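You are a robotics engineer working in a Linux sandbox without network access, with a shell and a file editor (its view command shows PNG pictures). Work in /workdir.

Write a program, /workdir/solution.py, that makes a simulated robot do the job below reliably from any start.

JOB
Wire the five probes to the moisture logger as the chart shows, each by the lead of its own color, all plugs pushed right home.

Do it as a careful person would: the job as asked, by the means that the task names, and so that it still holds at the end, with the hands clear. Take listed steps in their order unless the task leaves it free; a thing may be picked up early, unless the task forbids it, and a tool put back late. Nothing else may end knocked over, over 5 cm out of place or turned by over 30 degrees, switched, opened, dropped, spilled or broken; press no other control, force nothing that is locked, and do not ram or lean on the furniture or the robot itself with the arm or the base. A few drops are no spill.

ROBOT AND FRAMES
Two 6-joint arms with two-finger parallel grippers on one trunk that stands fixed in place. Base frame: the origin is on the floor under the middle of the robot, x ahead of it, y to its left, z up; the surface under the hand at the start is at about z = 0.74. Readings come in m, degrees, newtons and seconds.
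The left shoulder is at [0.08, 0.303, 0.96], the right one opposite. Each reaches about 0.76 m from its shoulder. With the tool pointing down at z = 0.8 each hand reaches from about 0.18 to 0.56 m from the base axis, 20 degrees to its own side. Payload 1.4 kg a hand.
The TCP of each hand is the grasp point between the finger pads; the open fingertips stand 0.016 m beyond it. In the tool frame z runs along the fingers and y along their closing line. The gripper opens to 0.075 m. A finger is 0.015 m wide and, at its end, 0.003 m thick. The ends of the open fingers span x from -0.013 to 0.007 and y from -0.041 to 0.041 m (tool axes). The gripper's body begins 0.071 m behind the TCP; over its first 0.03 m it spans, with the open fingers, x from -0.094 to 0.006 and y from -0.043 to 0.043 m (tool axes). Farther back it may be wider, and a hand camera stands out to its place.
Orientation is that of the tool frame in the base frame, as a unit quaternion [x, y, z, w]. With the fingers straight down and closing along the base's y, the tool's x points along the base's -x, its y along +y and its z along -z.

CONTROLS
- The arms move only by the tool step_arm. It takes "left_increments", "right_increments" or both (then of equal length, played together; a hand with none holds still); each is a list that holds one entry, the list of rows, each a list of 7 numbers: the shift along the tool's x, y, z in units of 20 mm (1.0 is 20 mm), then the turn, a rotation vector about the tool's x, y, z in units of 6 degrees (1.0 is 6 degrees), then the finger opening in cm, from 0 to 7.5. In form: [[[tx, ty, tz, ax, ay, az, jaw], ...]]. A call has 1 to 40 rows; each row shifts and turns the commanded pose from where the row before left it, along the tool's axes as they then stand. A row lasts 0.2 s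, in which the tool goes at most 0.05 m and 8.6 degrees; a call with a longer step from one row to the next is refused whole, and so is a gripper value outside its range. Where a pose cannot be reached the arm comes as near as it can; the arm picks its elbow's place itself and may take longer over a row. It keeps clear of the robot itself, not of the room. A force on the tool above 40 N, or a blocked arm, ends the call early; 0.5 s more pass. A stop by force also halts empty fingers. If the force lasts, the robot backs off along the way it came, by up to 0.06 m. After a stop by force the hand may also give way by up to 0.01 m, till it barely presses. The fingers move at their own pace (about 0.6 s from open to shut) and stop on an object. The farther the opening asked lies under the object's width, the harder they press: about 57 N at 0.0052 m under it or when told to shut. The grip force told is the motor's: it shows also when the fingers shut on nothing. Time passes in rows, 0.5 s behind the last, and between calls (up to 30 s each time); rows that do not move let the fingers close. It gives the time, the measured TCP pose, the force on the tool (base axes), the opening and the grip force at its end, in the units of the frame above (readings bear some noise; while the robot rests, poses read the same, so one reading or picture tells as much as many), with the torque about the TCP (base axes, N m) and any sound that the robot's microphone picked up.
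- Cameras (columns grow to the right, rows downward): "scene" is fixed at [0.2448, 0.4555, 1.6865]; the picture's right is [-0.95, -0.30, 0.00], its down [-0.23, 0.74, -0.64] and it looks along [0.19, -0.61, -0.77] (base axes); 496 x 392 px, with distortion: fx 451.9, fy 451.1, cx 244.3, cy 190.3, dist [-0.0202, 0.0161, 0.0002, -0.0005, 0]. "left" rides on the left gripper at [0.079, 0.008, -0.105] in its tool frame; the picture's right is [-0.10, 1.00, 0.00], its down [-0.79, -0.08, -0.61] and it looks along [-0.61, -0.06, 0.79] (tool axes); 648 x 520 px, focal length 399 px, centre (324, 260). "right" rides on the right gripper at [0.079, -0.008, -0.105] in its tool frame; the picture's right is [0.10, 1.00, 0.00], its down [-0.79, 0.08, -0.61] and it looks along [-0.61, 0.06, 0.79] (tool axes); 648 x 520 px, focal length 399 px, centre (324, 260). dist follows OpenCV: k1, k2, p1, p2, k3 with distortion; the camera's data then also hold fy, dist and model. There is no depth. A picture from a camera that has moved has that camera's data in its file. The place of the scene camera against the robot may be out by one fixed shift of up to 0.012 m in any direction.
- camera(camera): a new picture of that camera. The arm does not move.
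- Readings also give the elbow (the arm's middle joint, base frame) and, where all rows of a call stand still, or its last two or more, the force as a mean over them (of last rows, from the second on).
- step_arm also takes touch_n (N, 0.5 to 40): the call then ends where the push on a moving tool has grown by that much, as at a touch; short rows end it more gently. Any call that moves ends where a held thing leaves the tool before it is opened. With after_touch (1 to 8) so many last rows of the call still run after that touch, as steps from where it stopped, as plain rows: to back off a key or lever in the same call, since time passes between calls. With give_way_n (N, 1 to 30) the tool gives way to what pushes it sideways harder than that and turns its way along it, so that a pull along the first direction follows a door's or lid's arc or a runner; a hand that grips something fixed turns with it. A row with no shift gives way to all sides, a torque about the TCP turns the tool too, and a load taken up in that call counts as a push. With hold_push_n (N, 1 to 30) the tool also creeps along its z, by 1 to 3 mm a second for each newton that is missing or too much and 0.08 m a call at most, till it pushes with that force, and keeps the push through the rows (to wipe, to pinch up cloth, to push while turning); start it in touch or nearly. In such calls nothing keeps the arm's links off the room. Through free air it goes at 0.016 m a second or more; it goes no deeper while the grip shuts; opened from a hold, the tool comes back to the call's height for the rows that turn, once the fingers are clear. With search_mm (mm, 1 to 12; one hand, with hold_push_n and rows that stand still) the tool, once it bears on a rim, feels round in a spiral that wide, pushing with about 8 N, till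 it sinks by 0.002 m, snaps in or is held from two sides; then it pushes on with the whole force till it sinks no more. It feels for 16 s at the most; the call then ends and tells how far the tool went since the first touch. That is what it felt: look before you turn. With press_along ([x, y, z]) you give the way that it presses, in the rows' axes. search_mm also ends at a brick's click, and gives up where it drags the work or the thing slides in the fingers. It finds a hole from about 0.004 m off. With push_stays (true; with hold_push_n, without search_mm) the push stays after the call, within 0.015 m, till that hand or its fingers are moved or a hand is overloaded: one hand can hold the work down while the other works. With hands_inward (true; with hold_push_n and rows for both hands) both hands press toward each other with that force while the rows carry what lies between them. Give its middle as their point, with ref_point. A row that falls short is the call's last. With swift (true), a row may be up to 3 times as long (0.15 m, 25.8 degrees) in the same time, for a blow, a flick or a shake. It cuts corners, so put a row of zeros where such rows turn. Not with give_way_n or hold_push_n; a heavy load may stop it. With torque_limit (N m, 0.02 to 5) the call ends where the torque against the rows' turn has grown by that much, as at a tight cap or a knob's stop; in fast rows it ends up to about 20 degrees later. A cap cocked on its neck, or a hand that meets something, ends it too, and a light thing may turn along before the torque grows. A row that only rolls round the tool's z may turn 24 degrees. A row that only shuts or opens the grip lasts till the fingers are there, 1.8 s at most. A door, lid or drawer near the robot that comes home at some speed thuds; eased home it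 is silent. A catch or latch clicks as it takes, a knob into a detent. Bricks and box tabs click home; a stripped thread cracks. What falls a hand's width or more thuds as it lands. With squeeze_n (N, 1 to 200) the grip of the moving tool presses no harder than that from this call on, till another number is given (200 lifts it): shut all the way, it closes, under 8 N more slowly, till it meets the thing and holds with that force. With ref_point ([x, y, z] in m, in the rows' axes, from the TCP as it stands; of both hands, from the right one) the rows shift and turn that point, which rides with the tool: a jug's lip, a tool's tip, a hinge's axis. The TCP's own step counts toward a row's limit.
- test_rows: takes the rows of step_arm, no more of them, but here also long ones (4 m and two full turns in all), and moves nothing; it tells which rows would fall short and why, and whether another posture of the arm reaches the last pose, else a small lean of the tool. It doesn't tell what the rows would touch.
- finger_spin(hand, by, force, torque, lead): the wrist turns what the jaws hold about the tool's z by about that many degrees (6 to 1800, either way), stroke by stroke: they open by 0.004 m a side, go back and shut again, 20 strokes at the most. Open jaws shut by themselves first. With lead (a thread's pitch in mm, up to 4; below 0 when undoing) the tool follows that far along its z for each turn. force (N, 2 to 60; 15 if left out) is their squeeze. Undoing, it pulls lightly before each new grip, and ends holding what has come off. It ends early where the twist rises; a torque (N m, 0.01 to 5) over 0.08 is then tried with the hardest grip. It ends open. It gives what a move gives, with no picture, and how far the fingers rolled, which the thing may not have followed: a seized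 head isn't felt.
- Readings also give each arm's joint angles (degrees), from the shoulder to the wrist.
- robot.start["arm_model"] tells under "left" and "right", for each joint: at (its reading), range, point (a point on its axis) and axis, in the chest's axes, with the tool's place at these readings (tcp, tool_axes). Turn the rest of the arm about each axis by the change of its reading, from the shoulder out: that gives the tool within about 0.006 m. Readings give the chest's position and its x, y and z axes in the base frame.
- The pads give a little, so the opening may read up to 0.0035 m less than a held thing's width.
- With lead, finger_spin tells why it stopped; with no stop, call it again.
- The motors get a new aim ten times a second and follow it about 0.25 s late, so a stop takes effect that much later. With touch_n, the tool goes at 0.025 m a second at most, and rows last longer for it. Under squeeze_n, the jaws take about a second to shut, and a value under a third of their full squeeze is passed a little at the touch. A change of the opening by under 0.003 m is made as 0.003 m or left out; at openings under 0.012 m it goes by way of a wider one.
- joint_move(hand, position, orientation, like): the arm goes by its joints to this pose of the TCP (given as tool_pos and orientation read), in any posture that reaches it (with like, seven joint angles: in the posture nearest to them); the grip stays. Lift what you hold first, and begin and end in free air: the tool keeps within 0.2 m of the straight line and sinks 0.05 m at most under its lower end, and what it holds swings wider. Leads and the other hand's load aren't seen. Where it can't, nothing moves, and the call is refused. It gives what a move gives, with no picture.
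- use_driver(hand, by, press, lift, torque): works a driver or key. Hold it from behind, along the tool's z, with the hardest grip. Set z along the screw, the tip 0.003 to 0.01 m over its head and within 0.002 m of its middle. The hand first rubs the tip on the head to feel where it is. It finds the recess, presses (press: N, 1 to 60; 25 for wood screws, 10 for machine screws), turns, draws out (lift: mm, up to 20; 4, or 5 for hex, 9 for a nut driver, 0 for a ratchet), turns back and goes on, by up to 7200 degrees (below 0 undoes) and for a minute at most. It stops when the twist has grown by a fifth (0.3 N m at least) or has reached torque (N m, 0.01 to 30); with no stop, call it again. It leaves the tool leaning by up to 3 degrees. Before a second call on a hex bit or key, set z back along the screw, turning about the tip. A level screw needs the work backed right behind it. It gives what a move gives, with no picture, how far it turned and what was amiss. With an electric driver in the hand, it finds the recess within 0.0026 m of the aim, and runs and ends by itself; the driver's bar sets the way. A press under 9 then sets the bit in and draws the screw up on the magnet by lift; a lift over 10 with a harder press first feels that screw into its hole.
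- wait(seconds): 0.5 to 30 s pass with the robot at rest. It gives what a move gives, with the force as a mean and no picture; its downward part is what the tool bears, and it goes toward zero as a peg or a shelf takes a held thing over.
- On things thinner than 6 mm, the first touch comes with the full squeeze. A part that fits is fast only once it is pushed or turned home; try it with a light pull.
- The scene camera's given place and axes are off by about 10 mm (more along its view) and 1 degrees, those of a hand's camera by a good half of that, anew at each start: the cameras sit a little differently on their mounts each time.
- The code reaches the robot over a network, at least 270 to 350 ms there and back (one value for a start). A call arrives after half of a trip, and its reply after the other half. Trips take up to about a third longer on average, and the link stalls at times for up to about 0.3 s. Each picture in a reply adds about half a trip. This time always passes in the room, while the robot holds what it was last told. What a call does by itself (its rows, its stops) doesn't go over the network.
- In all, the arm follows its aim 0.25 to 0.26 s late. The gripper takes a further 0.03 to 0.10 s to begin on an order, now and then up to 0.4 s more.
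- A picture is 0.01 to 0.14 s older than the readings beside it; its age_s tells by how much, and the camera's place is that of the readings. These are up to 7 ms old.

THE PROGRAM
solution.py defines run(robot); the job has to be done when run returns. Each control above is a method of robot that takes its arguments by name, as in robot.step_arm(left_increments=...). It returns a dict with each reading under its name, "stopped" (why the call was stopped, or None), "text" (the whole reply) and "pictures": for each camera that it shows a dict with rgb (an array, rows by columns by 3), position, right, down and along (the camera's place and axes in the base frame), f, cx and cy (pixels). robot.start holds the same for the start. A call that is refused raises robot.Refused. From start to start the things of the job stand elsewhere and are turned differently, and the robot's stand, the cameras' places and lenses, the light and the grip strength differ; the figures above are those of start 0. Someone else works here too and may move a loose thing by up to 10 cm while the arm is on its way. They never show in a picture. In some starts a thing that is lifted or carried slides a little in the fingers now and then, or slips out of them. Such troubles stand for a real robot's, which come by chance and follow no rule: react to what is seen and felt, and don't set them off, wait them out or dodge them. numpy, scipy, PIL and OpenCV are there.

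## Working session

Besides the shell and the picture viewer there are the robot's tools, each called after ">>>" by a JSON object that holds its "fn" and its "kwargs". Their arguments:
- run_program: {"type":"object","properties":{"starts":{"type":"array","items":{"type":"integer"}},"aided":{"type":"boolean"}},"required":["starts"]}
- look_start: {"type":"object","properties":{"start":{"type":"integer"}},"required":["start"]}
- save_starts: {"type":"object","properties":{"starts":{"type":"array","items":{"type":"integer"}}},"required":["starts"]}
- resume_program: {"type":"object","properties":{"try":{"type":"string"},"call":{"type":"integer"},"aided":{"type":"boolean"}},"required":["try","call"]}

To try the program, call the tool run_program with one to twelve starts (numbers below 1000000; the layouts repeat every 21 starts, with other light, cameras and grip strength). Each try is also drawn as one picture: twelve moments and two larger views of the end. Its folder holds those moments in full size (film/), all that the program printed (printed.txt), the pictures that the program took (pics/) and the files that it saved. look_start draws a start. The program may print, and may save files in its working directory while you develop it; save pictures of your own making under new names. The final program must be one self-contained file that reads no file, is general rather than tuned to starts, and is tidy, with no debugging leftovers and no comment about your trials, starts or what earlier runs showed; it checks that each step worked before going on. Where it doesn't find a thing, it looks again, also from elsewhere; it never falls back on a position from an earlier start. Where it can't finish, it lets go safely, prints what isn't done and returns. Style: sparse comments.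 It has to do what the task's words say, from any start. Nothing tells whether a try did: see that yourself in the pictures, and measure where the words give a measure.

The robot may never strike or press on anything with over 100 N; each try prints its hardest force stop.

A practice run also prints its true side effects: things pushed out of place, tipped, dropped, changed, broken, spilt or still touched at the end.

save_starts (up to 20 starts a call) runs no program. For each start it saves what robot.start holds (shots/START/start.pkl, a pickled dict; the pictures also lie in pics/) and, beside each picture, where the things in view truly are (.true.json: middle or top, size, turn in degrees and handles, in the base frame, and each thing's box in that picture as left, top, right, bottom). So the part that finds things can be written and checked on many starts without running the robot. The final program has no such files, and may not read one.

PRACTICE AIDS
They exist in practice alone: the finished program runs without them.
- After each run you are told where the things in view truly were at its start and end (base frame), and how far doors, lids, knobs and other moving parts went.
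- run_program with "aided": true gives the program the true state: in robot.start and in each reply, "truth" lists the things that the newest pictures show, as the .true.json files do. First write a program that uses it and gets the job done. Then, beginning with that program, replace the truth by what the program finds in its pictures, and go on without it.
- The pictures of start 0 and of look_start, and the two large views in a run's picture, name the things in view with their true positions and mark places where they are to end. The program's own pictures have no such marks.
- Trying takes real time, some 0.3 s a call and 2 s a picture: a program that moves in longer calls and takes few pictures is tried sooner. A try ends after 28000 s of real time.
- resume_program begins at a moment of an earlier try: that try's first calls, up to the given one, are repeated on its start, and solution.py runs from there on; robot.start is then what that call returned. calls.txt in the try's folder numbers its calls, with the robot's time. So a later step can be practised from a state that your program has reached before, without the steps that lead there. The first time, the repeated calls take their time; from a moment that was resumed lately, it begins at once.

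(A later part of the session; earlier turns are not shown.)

>>> {"fn": "run_program", "kwargs": {"starts": [118]}}

```text
start 118: the program ran to its end; ended at 2794 s after 1253 calls; force stops 0; side effects: none; picture: runs/054_start118/film.png
truly, at the start (base frame, m): blue probe lead middle [0.315, -0.573, 0.743]; blue probe plug middle [0.321, -0.445, 0.746], turned -11.0 degrees; blue probe plug middle [0.368, -0.457, 0.746], turned -7.0 degrees; green probe lead middle [0.62, -0.258, 0.743]; green probe plug middle [0.596, -0.132, 0.746], turned 164.0 degrees; green probe plug middle [0.644, -0.132, 0.746], turned 171.0 degrees; yellow probe lead middle [0.458, 0.079, 0.743]; yellow probe plug middle [0.43, 0.182, 0.746], turned 173.0 degrees; yellow probe plug middle [0.47, 0.208, 0.746], turned 38.0 degrees; white probe lead middle [0.64, 0.067, 0.743]; white probe plug middle [0.647, 0.195, 0.746], turned 146.0 degrees; white probe plug middle [0.694, 0.183, 0.746], turned 156.0 degrees; red probe lead middle [0.536, -0.595, 0.743]; red probe plug middle [0.564, -0.471, 0.746], turned 15.0 degrees; red probe plug middle [0.608, -0.49, 0.746], turned 146.0 degrees; moisture logger middle [0.375, -0.22, 0.762], turned -90.0 degrees
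truly, at the end (base frame, m): blue probe lead middle [0.516, -0.093, 0.823]; blue probe plug middle [0.503, -0.089, 0.822], turned -9.0 degrees; blue probe plug middle [0.393, -0.128, 0.797], turned -20.0 degrees; green probe lead middle [0.471, -0.034, 0.828]; green probe plug middle [0.522, 0.059, 0.822], turned 161.0 degrees; green probe plug middle [0.39, -0.173, 0.797], turned -141.0 degrees; yellow probe lead middle [0.462, -0.232, 0.849]; yellow probe plug middle [0.387, -0.218, 0.797], turned -98.0 degrees; yellow probe plug middle [0.513, -0.372, 0.822], turned -46.0 degrees; white probe lead middle [0.48, -0.378, 0.838]; white probe plug middle [0.385, -0.263, 0.797], turned -76.0 degrees; white probe plug middle [0.47, -0.523, 0.822], turned -97.0 degrees; red probe lead middle [0.495, -0.27, 0.808]; red probe plug middle [0.382, -0.308, 0.797], turned -54.0 degrees; red probe plug middle [0.504, -0.224, 0.822], turned -110.0 degrees; long walnut block middle [0.352, 0.645, 0.749], turned -91.0 degrees
```

```bash
cd /workdir; python3 dg.py 054_start118 | cut -c1-250
```

```text
== runs/054_start118
54 b (317,-445>76)(363,-456>75)v1 port:1.3 GR[0,0,15][-3,-3,1][-2,-2,1] 67 W|10|10|12 22 HO 23 H...pp SEATED
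105 b (365,-461>-115)v1 probe:0.6 GR[0,0,8][-2,1,4][-2,2,4] 74 W|10|12|18 29 W|10|9 24 24 H...ppp SEATED
162 y (421,183>123)(459,208>120)v1 port:36.4 GL[0,0,0][-3,1,6][-3,-1,6] put[384,-37] HO
186 y (391,-15>-73)v1 port:-0.5 GR[0,0,15][-1,3,1][0,6,2] 76 W|10|16 27 HO 28 H............. 28 25 25 H...pppppp SEATED
314 y (441,55>-154)v1 probe:26.1 GR[0,8,-33] unseen
322 y (443,56>27)v1 probe:inf GR[-162,0,-33] unseen[3,-1,2][2,2,2] put[386,-447]
345 y (407,-365>-136)v1 probe:17.1 GR[162,0,12][-3,0,3][-2,0,3] put[386,-447]
366 y (400,-405>-126)v1 probe:4.2 GR[-24,0,0][-1,1,5][-1,2,5] 85 W|10|14|20 STOP@389 FAILED put NONE
396 y (352,-383>150)v1 probe:-0.5 GR[12,0,15] unseen
401 y (353,-383>150)v1 probe:-0.5 GR[12,0,15][-1,-2,2][0,-2,2] 67 W|10|12|18 47 W|10|12|14 33 W STOP@442 FAILED put NONE logger
449 y (430,62>-14)v2 probe:-1.4 GR[12,0,15][0,-4,2][0,-1,2] 67 W|10|14|20 STOP@476 FAILED put NONE
483 y (377,-49>-69)v1 probe:-4.1 GR[0,0,15][-3,0,2][-3,3,2] 67 W|10|13|18|22|23 44 W|10 STOP@517 FAILED put NONE
524 g (589,-129>90)(637,-129>86)v1 tr0.45 g (591,-128>87)(637,-127>89)v3 port:24.2 GR[0,-16,24][-3,0,0][-4,-2,2] put[371,-388] HO
553 g (369,-414>44)v1 port:3.8 GR[0,0,15][-2,-1,3][-2,2,3] 67 W|10|10|14|19 30 W|10|6 16 HO 19 19 H...ppp SEATED
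617 g (381,126>89)v1 probe:-0.4 GL[0,0,15][-3,0,3][-2,-4,4] 68 W|10|16|22|28|34 55 W|10|16|22|28|34 55 W|10|14|20|26|32 46 W|10|7 47 FAILED put[399,91] logger
687 g (388,54>10)v1 probe:0.8 GL[-12,0,15][-3,-3,4][-2,1,4] 67 W|10|11|17 22 23 H............ 23 22 H..pppppppp STOP@804pp SEATED
809 r (561,-466>67)(605,-485>67)v1 port:9.3 GR[0,-8,-12][0,9,-6][2,5,2] put[382,-395] HO
831 r (381,-429>113)v1 port:4.7 GR[-12,0,0][1,1,4][1,1,4] 85 W|10|10|15 20 HO 20 H..p SEATED
875 r (360,-591>-101)v1 probe:2.7 GR[0,0,15][1,3,3][2,3,3] 67 W|10|8|10 29 W|10|6 16 15 H..p SEATED
924 w (636,194>75)(682,183>75)v1 port:inf GL[180,16,-12][4,4,5][4,8,7] put[399,-35] HO
948 w (398,-15>-73)v1 port:0.1 GR[0,0,15] ! crowded
955 w (397,-11>-73)v1 port:20.1 GRn[0,0,0][-1,-1,4][-1,2,4] put[382,-395] HO
980 w (388,-425>64)v1 port:0.3 GR[0,0,15][-4,-2,2][-4,0,2] 70 W|10|10|14 25 HO 24 H....pp SEATED
1032 w v1 probe:inf tr0.43 w (384,-451>-117)v3 probe:2.1 GR[0,0,0][2,1,4][2,2,5] 84? W|10|13|19 43 W|10|10 26 27 H.....ppp SEATED
1124 y (387,-49>-97)v1 probe:-1.9 GR[0,0,15][-5,2,0][-4,3,0] 67 W|10 STOP@1147 FAILED put NONE logger
1154 y (400,-41>-77)v1 probe:-2.3 GR[0,0,15][-2,0,2][0,4,2] 67 W|10|13|19|25 49 W|10|11|13 31 W|10|10 29 32 31 H....ppp SEATED logger
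```

View /workdir/runs/054_start118/film.png

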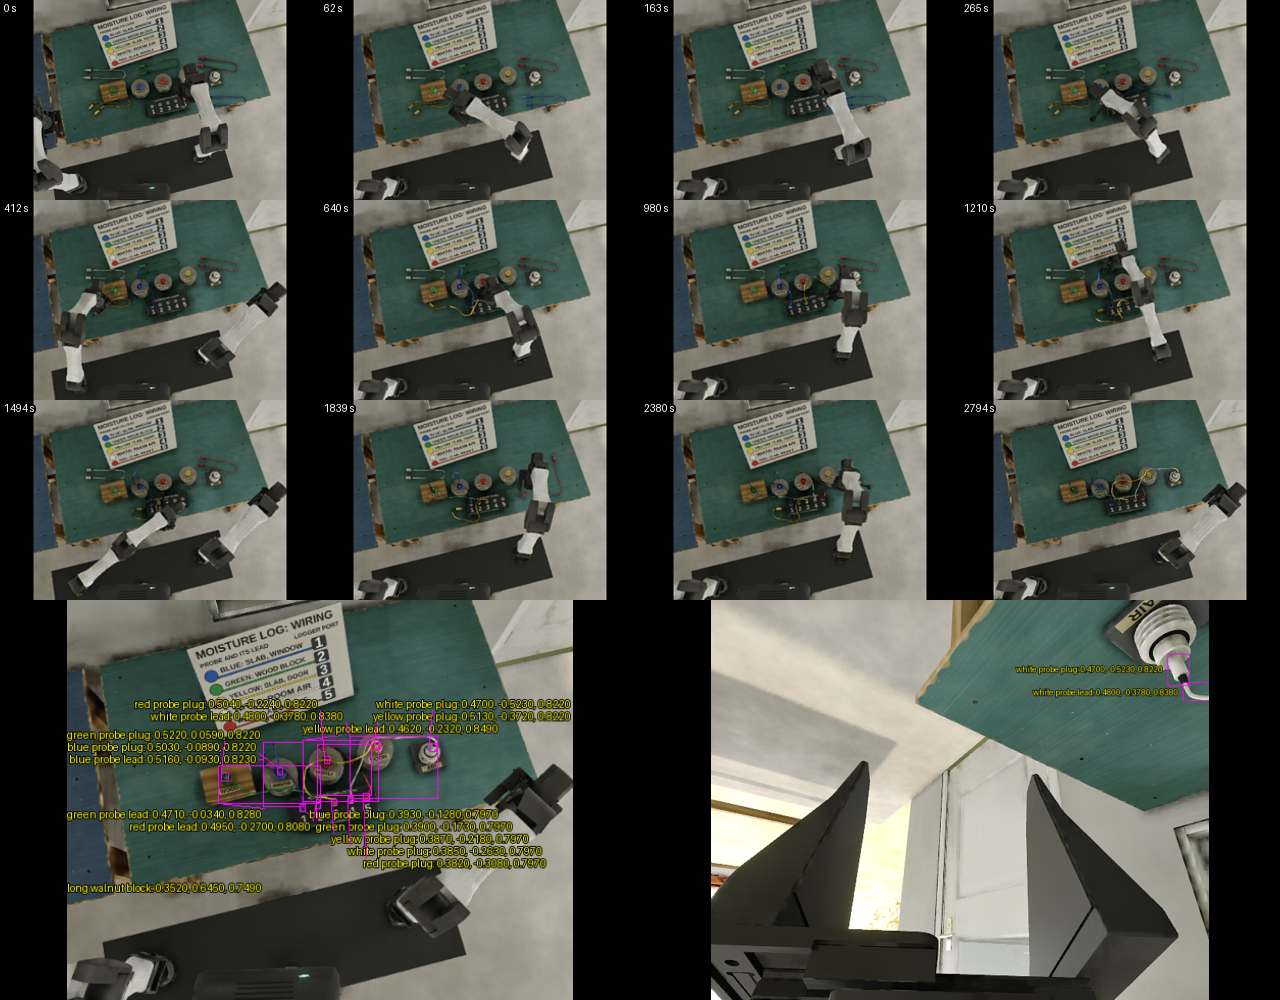

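```bash
cd /workdir; L=runs/054_start118/log.txt; awk '/^CHECKPOINT 366/,/^CHECKPOINT 524/' $L | grep -v "option\|lid" | cut -c1-260 | grep -A24 "^wall" | head -150
```

```text
wall [ 371.1 -337.6  749. ] [ -0.5 100. ] [21.] goal 22 deeper 0
#383 right t 881.0 p [ 370.  -375.5  825.4] lag [ 0.4 -1.2  0.6  0.5  0.9  0.9] F [ 5.9 -1.5 -0.9] open 11.7 52.6 elbow 118.9 118.8 
#384 right t 882.7 p [ 365.  -370.2  765.3] lag [ 0.6  1.   0.4 -1.4  0.9  1.4] F [ 0.9 -1.1  2.3] open 11.7 52.0 elbow 123.7 123.6 
#385 right t 884.0 p [ 369.1 -370.6  764.6] lag [ 0.5  1.   0.2 -0.1  0.7  0.8] F [ 0.  -1.4  2.4] open 12.6 5.5 elbow 123.7 123.8 
#386 right t 886.7 p [ 372.  -354.5  781.6] lag [ 0.  -1.5 -0.4  0.4 -4.  -0.8] F [-2.2  0.2 -3.3] open 12.6 5.2 elbow 121.6 121.7 
  stage [10.   4.4 18. ]
#387 right t 889.1 p [ 371.9 -357.2  783.5] lag [ 0.3  1.1 -0.7  1.5 -6.1 -0.6] F [-5.2 -0.8 -0.2] open 12.6 5.0 elbow 118.2 118.2 
  stage [14.4  6.   1.6]
#388 right t 891.4 p [ 373.  -353.8  784.5] lag [ 1.7 -0.8  1.   0.4 -5.9  0.9] F [ 2.3 -7.3 -1.6] open 12.6 5.3 elbow 118.8 118.8 
  stage [20.4  5.3  1.5]
#389 right t 893.8 p [ 373.2 -341.1  785.7] lag [ 1.2 -0.6  0.7  0.4 -4.5  0.7] F [ 0.4 -1.4 -1.7] open 0.0 0.0 elbow 119.5 119.5 ['stopped in row 4 (right hand): the held thing left the tool; the commanded pose is now the measured one']
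#391 right t 896.1 p [ 376.1 -353.2  787.2] lag [-0.5  1.  -0.5  0.3 -0.1 -0.8] F [-6.3  2.7  1.2] open 0.0 0.1 elbow 118.3 118.2 
#392 right t 897.4 p [ 375.3 -351.1  786.6] lag [-0.5  0.9 -0.5  0.2 -0.1 -0.5] F [-6.   3.3  0.5] open 0.0 0.1 elbow 118.2 118.2 
#393 right t 899.3 p [ 375.7 -371.6  850.1] lag [-0.4 -1.6 -0.5  0.5 -0.1 -0.7] F [ 0.5  1.7 -2.9] open 0.0 0.0 elbow 110.8 110.8 
FAILED yellow probe
put down inf None
#394 right t 900.8 p [ 375.4 -371.6  850.3] lag [-0.5 -1.5 -0.5  0.4 -0.2 -0.7] F [ 1.   0.6 -2.6] open 24.0 0.1 elbow 110.7 110.8 
#395 right t 902.6 p [ 376.7 -373.4  899.3] lag [-0.3 -1.1 -1.2  1.3 -0.3 -0.4] F [ 0.4  2.  -3.1] open 24.0 0.0 elbow 104.1 104.1 
#396 right t 908.9 p [ 348.9 -229.   956. ] lag [ 0.2 -1.  -1.1  0.7 -0.2 -0.7] F [ 1.1 -0.1 -2.4] open 74.7 0.1 elbow 91.7 91.7 
#397 pic right p [ 349.4 -231.   956. ]
CHECKPOINT 396
#398 right t 912.7 p [ 347.2 -372.9  910.2] lag [-0.5  0.8  0.9 -0.7  0.5 -0.4] F [0.7 0.2 3.5] open 74.7 0.0 elbow 100.5 100.5 
#399 pic right p [ 347.7 -370.9  910.2]
located yellow [ 352.7 -383.1  746.5][-87.3  48.7] 1 views TRUE 
plan yellow probe -0.5
--
wall [ 371.1 -337.6  749. ] [ -0.5 100. ] [15.3] goal 22 deeper 0
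#418 right t 948.2 p [ 371.4 -378.4  831. ] lag [ 0.5 -1.4  0.9 -0.8  0.8  0.9] F [ 5.4 -1.7 -1.3] open 12.0 53.8 elbow 116.7 116.6 
#419 right t 949.9 p [ 365.5 -371.4  771.3] lag [ 0.5  1.   0.6 -1.7  0.8  0.9] F [-0.9 -1.9  2.7] open 12.0 54.1 elbow 122.0 122.1 
#420 right t 951.9 p [ 370.  -372.5  770.3] lag [ 0.5  0.8  0.6 -0.5  0.7  0.6] F [-0.7 -0.8  2.9] open 12.6 5.2 elbow 122.1 122.1 
#421 right t 955.0 p [ 370.  -354.1  782.5] lag [ 0.  -1.4 -1.   1.  -3.4 -0.7] F [-1.1 -0.8 -4.4] open 12.6 4.8 elbow 121.5 121.5 
  stage [10.   2.5 13.2]
#422 right t 957.6 p [ 371.  -356.3  785.8] lag [ 0.3  0.8 -0.7  1.3 -4.8 -0.3] F [-6.1  0.2  0.9] open 12.6 4.9 elbow 117.9 117.9 
  stage [12.5  6.   0.2]
#423 right t 959.8 p [ 373.3 -349.2  786.2] lag [ 1.1 -1.1  0.9  0.6 -4.6  0.7] F [ 2.5 -5.9 -1.5] open 12.6 4.2 elbow 118.5 118.6 
  stage [18.5 -0.8  0.1]
#424 right t 961.0 p [ 377.6 -353.4  788.2] lag [-0.5  0.9 -0.8  0.7 -1.9 -0.9] F [-5.6  2.4  1.4] open 12.6 3.7 elbow 117.4 117.5 
#425 right t 962.3 p [ 378.1 -351.3  788.1] lag [-0.5  0.8 -0.7  0.7 -1.8 -0.6] F [-7.2  2.1  0.8] open 11.7 54.0 elbow 117.3 117.4 
#426 right t 964.1 p [ 376.8 -376.1  849.3] lag [-0.9 -1.7 -0.7  0.8  0.8 -1.3] F [ 0.9  1.5 -4. ] open 11.7 54.0 elbow 109.7 109.8 
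#427 pic right p [ 376.8 -376.1  849.3]
  held 427 yellow alpha 47.6 [-1.   0.2] score 10.8 
wall [ 371.1 -337.6  749. ] [ -0.5 100. ] [-4] goal 22 deeper 9.4
#428 right t 966.5 p [ 372.7 -368.4  831.4] lag [-0.9  0.5  0.9 -0.5 -0.7 -1.1] F [1.1 0.2 3.3] open 11.7 53.9 elbow 111.5 111.4 
#429 right t 968.2 p [ 366.  -359.2  775. ] lag [ 0.3  1.3  0.4 -1.9 -0.5  0.6] F [ 0.2 -1.8  2.5] open 11.7 54.3 elbow 117.0 117.0 
#430 right t 970.1 p [ 368.7 -361.3  773. ] lag [ 0.   1.3  0.1 -0.5 -0.7  0.2] F [-0.5 -1.3  2.8] open 12.6 4.9 elbow 117.4 117.3 
#431 right t 972.8 p [ 369.  -346.5  780.2] lag [ 1.2 -1.3  0.6  1.3 -3.3  0.8] F [ 3.1 -5.1 -3.5] open 12.6 4.8 elbow 119.1 119.0 
  stage [10.   2.9 -1.4]
#432 right t 975.3 p [ 369.3 -342.1  783.4] lag [ 1.3 -1.5  0.8  1.2 -3.7  0.9] F [ 4.2 -6.8 -3.1] open 12.6 4.9 elbow 119.1 119.0 
  stage [12.9  1.8 -1.1]
#433 right t 976.9 p [ 369.6 -340.6  784.2] lag [ 1.3 -1.5  0.9  1.  -3.7  0.9] F [ 3.3 -5.4 -2.9] open 12.6 4.8 elbow 119.2 119.0 
  stage [14.7  0.3 -1.1]
#434 right t 978.7 p [ 372.5 -345.7  785.8] lag [-0.5  0.8 -0.7  0.4 -1.4 -0.9] F [-5.4  3.   1. ] open 12.6 4.5 elbow 117.9 117.9 
#435 right t 979.9 p [ 372.7 -343.5  785.8] lag [-0.4  0.7 -0.7  0.4 -1.2 -0.3] F [-5.3  2.3  2. ] open 11.7 53.8 elbow 117.8 117.8 
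#436 right t 981.9 p [ 367.3 -370.1  846.9] lag [-0.1 -0.9 -1.9  1.2  0.8 -0.6] F [ 0.6  1.2 -3.6] open 11.7 54.6 elbow 111.7 111.7 
#437 pic right p [ 367.3 -370.1  846.9]
  held 437 yellow alpha 33.0 [-3.3  0.2] score 10.6 
wall [369.9 -97.6 749. ] [   0.5 -100. ] [-4] goal 22 deeper 0.0
#438 right t 991.5 p [ 378.7 -116.5  970. ] lag [ 0.4  1.4 -1.1  0.1  0.6 -1.6] F [-8.7 -6.  -4.2] open 11.7 53.9 elbow 63.2 63.1 
#439 right t 995.1 p [369.6 -58.9 839.2] lag [ 0.1  1.3  0.9 -0.8  0.7 -0.5] F [1.2 1.  2.6] open 11.7 54.2 elbow 81.0 81.1 
#440 right t 997.0 p [367.5 -70.  779.5] lag [-0.7  1.5  0.3 -1.1  0.6 -0.7] F [-1.8  1.4  2.1] open 11.7 54.0 elbow 88.3 88.3 
#441 right t 998.8 p [368.3 -67.3 776.5] lag [-0.6  1.3  0.1 -0.1  0.5 -0.7] F [-1.8  0.   2. ] open 12.6 6.2 elbow 88.4 88.5 
#442 right t 1001.1 p [370.6 -82.  779.7] lag [-1.1 -1.4  0.9  2.4  1.5 -0.6] F [ 0.9 -0.7 -0.7] open 0.0 0.0 elbow 93.5 93.6 ['stopped in row 5 (right hand): the held thing left the tool; the commanded pose is now the measured one']
#444 right t 1003.4 p [374.2 -68.7 783.4] lag [ 0.7  1.4 -0.5  0.5  0.1  0.9] F [-4.6 -5.2  0.6] open 0.0 0.1 elbow 90.7 90.6 
#445 right t 1004.6 p [372.9 -70.7 783.3] lag [ 0.5  1.3 -0.4 -0.1  0.1  0.6] F [-5.  -6.   1.8] open 0.0 0.1 elbow 90.5 90.4 
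#446 right t 1006.7 p [372.2 -51.1 845.6] lag [ 0.4 -1.2 -0.6  0.3  0.   0.5] F [-1.3 -2.1 -2.5] open 0.0 0.1 elbow 80.1 80.2 
FAILED yellow probe
put down inf None
#447 right t 1007.9 p [371.9 -51.2 845.8] lag [ 0.4 -1.3 -0.5  0.1  0.1  0.5] F [-0.3 -1.5 -2.2] open 24.0 0.1 elbow 80.0 80.2 
#448 right t 1009.8 p [373.1 -51.  893. ] lag [ 0.5 -1.2 -1.6  1.4  0.   0.6] F [ 1.  -1.  -3.2] open 24.0 0.1 elbow 73.3 73.4 
#449 right t 1014.5 p [ 347.8 -232.7  955. ] lag [-0.7 -1.2  0.6  0.3 -0.7  0.2] F [5.1 2.6 1.7] open 75.0 0.0 elbow 91.7 91.8 
#450 pic right p [ 347.4 -230.7  955. ]
  LOGGER MOVED [  374.5  -208.3 -1565.6]
CHECKPOINT 449
#451 right t 1019.1 p [355.3 -74.1 910.8] lag [ 0.3  1.1 -1.1 -0.3 -0.3  0.1] F [-8.5 -5.8 -2.4] open 75.0 0.2 elbow 76.8 76.8 
#452 pic right p [356.9 -76.1 910.8]
#453 right t 1024.2 p [ 323.6 -387.7  913. ] lag [-0.2 -1.2  1.4 -1.3  0.  -0.4] F [ 6.9 -2.   1.1] open 75.0 0.1 elbow 105.0 105.0 
#454 pic right p [ 324.2 -385.9  913. ]
located yellow [430.   62.  746.5][ 96.8 -25.1] 2 views TRUE 
plan yellow probe -1.4
grasp right 0.0065 [430.   62.  746.5] cost 0.9 [12.  0. 15.] 0.03381812405751613
#456 right t 1035.5 p [407.4  70.9 881.8] lag [ 0.1 -2.   2.2 -2.7  0.9 -1. ] F [3.4 5.8 0.4] open 33.3 0.0 elbow 45.2 45.5 
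--
wall [369.9 -88.4 749. ] [   0.5 -100. ] [15.3] goal 22 deeper 0
#470 right t 1063.0 p [370.5 -44.9 832. ] lag [-0.6  0.9  0.8 -0.5 -0.6  0.2] F [0.2 1.2 2.7] open 11.7 52.9 elbow 96.0 96.0 
#471 right t 1064.9 p [367.1 -54.7 772.6] lag [-0.3  1.2  0.5 -1.2 -0.6 -0.4] F [0.  0.8 2.9] open 11.7 53.1 elbow 102.3 102.4 
#472 right t 1067.0 p [370.3 -52.6 772. ] lag [-0.3  1.1  0.4 -0.1 -0.6 -0.4] F [-0.3  0.2  2.2] open 12.6 5.3 elbow 102.4 102.5 
#473 right t 1069.7 p [369.8 -68.8 785.4] lag [-0.1  1.1 -1.2  2.8  2.8  0.5] F [-5.  -2.8 -0.5] open 12.6 4.6 elbow 103.1 103.2 
  stage [10.   4.9 13.4]
#474 right t 1072.2 p [371.7 -68.4 789.8] lag [-0.2  1.5 -1.1  3.8  3.8  0.7] F [-5.7 -3.1  0.2] open 12.6 4.8 elbow 92.2 92.2 
  stage [14.9  6.   0.8]
#475 right t 1073.8 p [372.5 -69.8 788.9] lag [-1.6 -1.2  1.6  2.4  3.8 -0.8] F [ 2.4  7.7 -1.3] open 12.6 4.3 elbow 92.6 92.7 
  stage [20.9  5.8  0.9]
#476 right t 1076.1 p [374.2 -85.6 788.3] lag [-0.8 -1.2  1.1  1.9  2.8 -0.6] F [ 0.5  0.9 -0.8] open 0.3 0.2 elbow 94.4 94.4 ['stopped in row 4 (right hand): the held thing left the tool; the commanded pose is now the measured one']
#478 right t 1078.5 p [372.7 -72.5 788.2] lag [ 0.3  1.2 -1.3  0.9  0.1  0.6] F [-6.4 -6.4  0.2] open 0.3 0.0 elbow 92.5 92.5 
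#479 right t 1079.7 p [374.4 -74.4 788.9] lag [ 0.3  1.1 -0.9  0.4  0.2  0.6] F [-5.9 -5.1  0.7] open 0.3 0.1 elbow 92.1 92.0 
#480 right t 1081.8 p [374.2 -54.8 851.7] lag [ 0.3 -1.2 -1.2  0.8  0.6  0.5] F [ 0.3 -0.8 -2.8] open 0.3 0.0 elbow 81.6 81.7 
FAILED yellow probe
put down inf None
#481 right t 1083.1 p [374.1 -54.7 851.9] lag [ 0.2 -1.2 -1.1  0.8  0.6  0.5] F [ 0.  -0.8 -3.4] open 24.3 0.1 elbow 81.5 81.6 
#482 right t 1085.0 p [375.1 -54.3 898.8] lag [ 0.3 -1.3 -1.4  1.3  0.6  0.5] F [-0.3  0.3 -4. ] open 24.3 0.0 elbow 74.5 74.5 
#483 right t 1089.7 p [ 350.5 -226.8  954.9] lag [-0.2 -1.6  1.   0.3 -0.7  0.8] F [6.4 2.5 1.7] open 75.0 0.1 elbow 90.7 90.7 
#484 pic right p [ 350.  -224.8  954.9]
CHECKPOINT 483
#485 right t 1093.5 p [355.8 -77.7 911.7] lag [ 0.3  1.4 -1.3 -0.4 -0.3  0.7] F [-6.5 -6.8 -1.3] open 75.0 0.1 elbow 77.1 77.1 
#486 pic right p [357.3 -79.8 911.7]
located yellow [377.3 -49.1 746.5][ 35.2 -93.6] 1 views TRUE 
plan yellow probe -4.1
--
wall [369.9 -88.4 749. ] [   0.5 -100. ] [15.] goal 22 deeper 0
#501 right t 1122.8 p [371.4 -45.4 830.5] lag [-0.3 -1.6  0.7 -0.4 -0.9  0.4] F [ 5.9  6.2 -1.3] open 11.7 52.3 elbow 95.1 95.3 
#502 right t 1124.5 p [367.7 -50.7 774. ] lag [-0.6  0.7  1.4 -1.8 -1.  -0.7] F [0.1 0.9 2.4] open 11.7 52.2 elbow 100.7 100.7 
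#503 right t 1126.4 p [369.2 -49.9 771.5] lag [-0.5  0.6  0.9 -0.5 -0.8 -0.6] F [-3.2 -0.8  2.2] open 12.6 5.8 elbow 101.2 101.3 
#504 right t 1129.6 p [371.2 -68.7 787.2] lag [-0.   0.8 -0.7  2.3  2.4  0.4] F [-2.1 -1.6  0. ] open 12.6 4.7 elbow 102.0 102.1 
  stage [10.   3.4 12.7]
#505 right t 1132.0 p [372.3 -68.8 792.5] lag [-0.2  1.3 -0.8  3.3  3.   0.7] F [-4.9 -4.3 -0.1] open 12.6 4.5 elbow 91.2 91.3 
  stage [13.4  5.5 -0.2]
#506 right t 1133.8 p [374.1 -71.  790.9] lag [-1.4 -1.4  1.6  2.2  2.8 -0.8] F [ 3.9  9.3 -1.7] open 12.6 4.4 elbow 91.8 91.9 
  stage [18.9  3.3 -0.1]
#507 right t 1135.5 p [374.3 -72.7 792. ] lag [-1.5 -1.3  1.8  2.1  2.8 -0.8] F [ 2.8  8.3 -0.9] open 12.6 5.0 elbow 92.5 92.4 
  stage [22.2  1.6 -0. ]
#508 right t 1137.2 p [374.8 -74.7 791.9] lag [-1.3 -1.   1.3  2.7  3.1 -0.8] F [ 3.9  9.7 -0.8] open 12.6 4.5 elbow 93.1 93.3 
  stage [23.8 -0.3  0.5]
#509 right t 1138.3 p [377.3 -68.2 794.3] lag [ 0.5  1.5 -1.6  0.9  1.1  0.6] F [-5.  -6.4  1.1] open 12.6 4.4 elbow 91.5 91.5 
#510 right t 1139.7 p [378.9 -70.9 794.1] lag [ 0.4  1.3 -1.4  0.7  0.8  0.5] F [-5.5 -5.2  0.3] open 11.7 54.2 elbow 91.5 91.3 
#511 right t 1141.8 p [371.8 -45.  855.3] lag [ 0.  -0.8 -2.   1.1 -0.6  0.4] F [-1.  -1.9 -3.4] open 11.7 53.8 elbow 80.8 80.8 
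#512 pic right p [371.8 -45.  855.3]
  held 512 yellow alpha 44.0 [2.7 0.4] score 10.5 
wall [369.9 -88.4 749. ] [   0.5 -100. ] [-4] goal 22 deeper 8.6
#513 right t 1144.1 p [369.6 -49.9 837.4] lag [ 0.1  1.1 -1.1  0.9  0.8  0.3] F [-3.1 -5.5 -0.1] open 11.7 54.2 elbow 79.0 79.0 
#514 right t 1146.0 p [368.3 -60.6 779.1] lag [-0.7  1.5  0.3 -0.7  0.7 -1. ] F [1.1 1.2 2.3] open 11.7 54.1 elbow 86.1 86.2 
#515 right t 1147.8 p [368.  -59.  775.4] lag [-0.5  1.   0.3 -0.2  0.6 -0.7] F [-2.9 -0.9  2.5] open 12.6 4.9 elbow 86.2 86.2 
#516 right t 1150.5 p [370.  -79.4 783.5] lag [-1.  -1.8  1.3  1.8  1.5 -0.7] F [ 4.8  7.1 -3.9] open 12.6 3.9 elbow 91.9 91.9 
  stage [10.   0.5 -2.6]
#517 right t 1153.3 p [369.9 -86.1 788.5] lag [-0.8 -1.5  1.   1.5  1.3 -0.6] F [0.7 0.3 0.5] open 0.0 0.0 elbow 92.7 92.7 ['stopped in row 8 (right hand): the held thing left the tool; the commanded pose is now the measured one']
#519 right t 1155.5 p [369.  -75.5 790.5] lag [ 0.5  1.8 -1.9  1.1  0.1  0.8] F [-5.2 -6.6  0.1] open 0.0 0.1 elbow 91.4 91.3 
#520 right t 1156.8 p [368.7 -76.3 790. ] lag [ 0.3  1.6 -1.5  0.7  0.2  0.5] F [-5.5 -6.5  1.8] open 0.0 0.0 elbow 91.0 91.0 
#521 right t 1158.9 p [371.  -56.4 851.8] lag [ 0.4 -1.4 -0.9  0.7  0.1  0.7] F [ 0.1 -1.1 -3. ] open 0.0 0.0 elbow 79.5 79.5 
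FAILED yellow probe
put down inf None
#522 right t 1160.2 p [370.6 -56.5 852. ] lag [ 0.5 -1.3 -1.   0.7  0.2  0.5] F [-0.4 -1.4 -2.9] open 24.0 0.0 elbow 79.5 79.5 
#523 right t 1162.1 p [371.4 -55.2 898.1] lag [ 0.4 -1.4 -1.4  1.4  0.2  0.6] F [ 0.9 -0.8 -3.2] open 24.0 0.1 elbow 72.2 72.3 
#524 right t 1166.8 p [ 351.6 -225.6  954. ] lag [-0.4 -1.2  0.5 -0.1 -0.7  0.8] F [7.  2.6 2.8] open 75.0 0.1 elbow 91.2 91.2 
#525 pic right p [ 351.1 -223.5  954. ]
CHECKPOINT 524
```

```bash
cd /workdir; L=runs/054_start118/log.txt; grep "held" $L | cut -c1-80 | tr '\n' ';' | cut -c1-4000; cat nv.py
```

```text
  held 69 blue alpha 67.0 [5.1 0.5] score 9.3 ;  held 79 blue alpha 22.0 [3.3 0.2] score 11.0 ;  held 86 blue alpha 23.0 [3.3 0.3] score 9.5 ;  held 121 blue alpha 74.0 [3.  0.4] score 8.6 ;  held 131 blue alpha 29.0 [-1.2  0.2] score 10.7 ;  held 140 blue alpha 24.0 [-2.7  0.2] score 10.3 ;  held 142 blue alpha 24.5 [-2.7  0.2] score 10.0 ;  held 204 yellow alpha 76.0 [2.7 0.5] score 8.7 ;  held 213 yellow alpha 27.0 [2.7 0.5] score 9.1 ;  held 220 yellow alpha 28.0 [2.7 0.5] score 9.6 ;  held 287 yellow alpha 28.0 [2.7 0.5] score 10.0 ;  held 289 yellow alpha 25.0 [2.1 0.5] score 10.1 ;  held 291 yellow alpha 25.0 [2.1 0.3] score 9.9 ;  held 382 yellow alpha 85.0 [-2.7  0.3] score 7.9 ;#389 right t 893.8 p [ 373.2 -341.1  785.7] lag [ 1.2 -0.6  0.7  0.4 -4.5  0.7] ;  held 417 yellow alpha 67.3 [0.3 0.2] score 9.3 ;  held 427 yellow alpha 47.6 [-1.   0.2] score 10.8 ;  held 437 yellow alpha 33.0 [-3.3  0.2] score 10.6 ;#442 right t 1001.1 p [370.6 -82.  779.7] lag [-1.1 -1.4  0.9  2.4  1.5 -0.6] F ;  held 469 yellow alpha 67.7 [1.6 0. ] score 8.9 ;#476 right t 1076.1 p [374.2 -85.6 788.3] lag [-0.8 -1.2  1.1  1.9  2.8 -0.6] F ;  held 500 yellow alpha 67.0 [4.2 0.2] score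 9.1 ;  held 512 yellow alpha 44.0 [2.7 0.4] score 10.5 ;#517 right t 1153.3 p [369.9 -86.1 788.5] lag [-0.8 -1.5  1.   1.5  1.3 -0.6] F ;  held 570 green alpha 67.0 [3.9 0.4] score 8.9 ;  held 582 green alpha 30.0 [2.7 0.5] score 8.2 ;  held 591 green alpha 16.0 [2.5 0.5] score 7.2 ;  held 598 green alpha 19.0 [1.2 0.2] score 9.0 ;  held 600 green alpha 19.0 [1.2 0.2] score 9.7 ;  held 634 green alpha 68.5 [ 0.3 -0.3] score 8.0 ;  held 646 green alpha 55.0 [-0.6  0.3] score 9.7 ;  held 658 green alpha 55.0 [-0.9  0.2] score 10.3 ;  held 670 green alpha 46.5 [-1.2  0.2] score 10.1 ;  held 679 green alpha 47.5 [-1.2  0.2] score 10.0 ;  held 705 green alpha 67.3 [ 4.5 -0.3] score 8.1 ;  held 716 green alpha 22.0 [ 2.7 -0.3] score 7.9 ;  held 718 green alpha 23.5 [ 2.7 -0.1] score 7.9 ;  held 786 green alpha 23.0 [ 2.7 -0.4] score 7.3 ;  held 788 green alpha 22.0 [ 2.4 -0.4] score 7.6 ;  held 847 red alpha 85.0 [-0.9  0.3] score 7.8 ;  held 857 red alpha 20.0 [-3.   0.3] score 10.4 ;  held 864 red alpha 20.0 [-2.7  0.3] score 10.5 ;  held 891 red alpha 67.5 [3.3 0.6] score 8.8 ;  held 902 red alpha 29.0 [1.9 0.2] score 10.4 ;  held 911 red alpha 16.0 [0.9 0.2] score 10.4 ;  held 913 red alpha 15.5 [1.2 0.2] score 9.6 ;  held 997 white alpha 70.5 [4.8 0.5] score 7.0 ;  held 1007 white alpha 25.0 [2.7 0.2] score 10.2 ;  held 1014 white alpha 24.5 [3.  0.3] score 9.9 ;  held 1054 white alpha 84.5 [-1.2  0.2] score 5.6 ;  held 1065 white alpha 43.0 [-3.3  0.2] score 8.7 ;  held 1074 white alpha 26.5 [-5.   0.3] score 9.0 ;  held 1076 white alpha 27.0 [-4.8  0.2] score 9.0 ;  held 1142 yellow alpha 67.5 [6.9 0.3] score 9.2 ;#1147 right t 2577.5 p [384.2 -81.6 796.6] lag [-0.2  1.3 -0.7  2.2  1.8  0.3] F;  held 1169 yellow alpha 67.0 [3.3 0.4] score 8.8 ;  held 1180 yellow alpha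 49.5 [2.1 0.3] score 10.5 ;  held 1190 yellow alpha 31.3 [-0.7  0.1] score 9.8 ;  held 1199 yellow alpha 29.5 [-0.6  0.2] score 9.4 ;  held 1201 yellow alpha 32.0 [-0.6  0.2] score 10.3 ;  held 1203 yellow alpha 31.0 [-0.6  0. ] score 10.3 ;
from dev import *
# nv.py run:n ... : the first picture at or after call n
ims=[];labels=[]
for a in sys.argv[1:]:
    if ':' not in a: continue
    run,ns=a.split(':'); run=run.replace('.','_start')
    N=[d['n'] for d in pickle.load(open(f'runs/{run}/state.pkl','rb'))['views']]
    want={min(n for n in N if n>=int(x)) for x in ns.split(',')}
    job,V=load(run,want)
    for v in V: ims.append(bgr(v)[:400,64:584]); labels.append(f'{run[9:]}:{v.n}')
mont(ims,'v/a.png',3,0.85,labels)
```

```bash
cd /workdir; python3 nv.py 054.118:382,417,427,437,469,500,512,634,646
```

```text
(no output)
```

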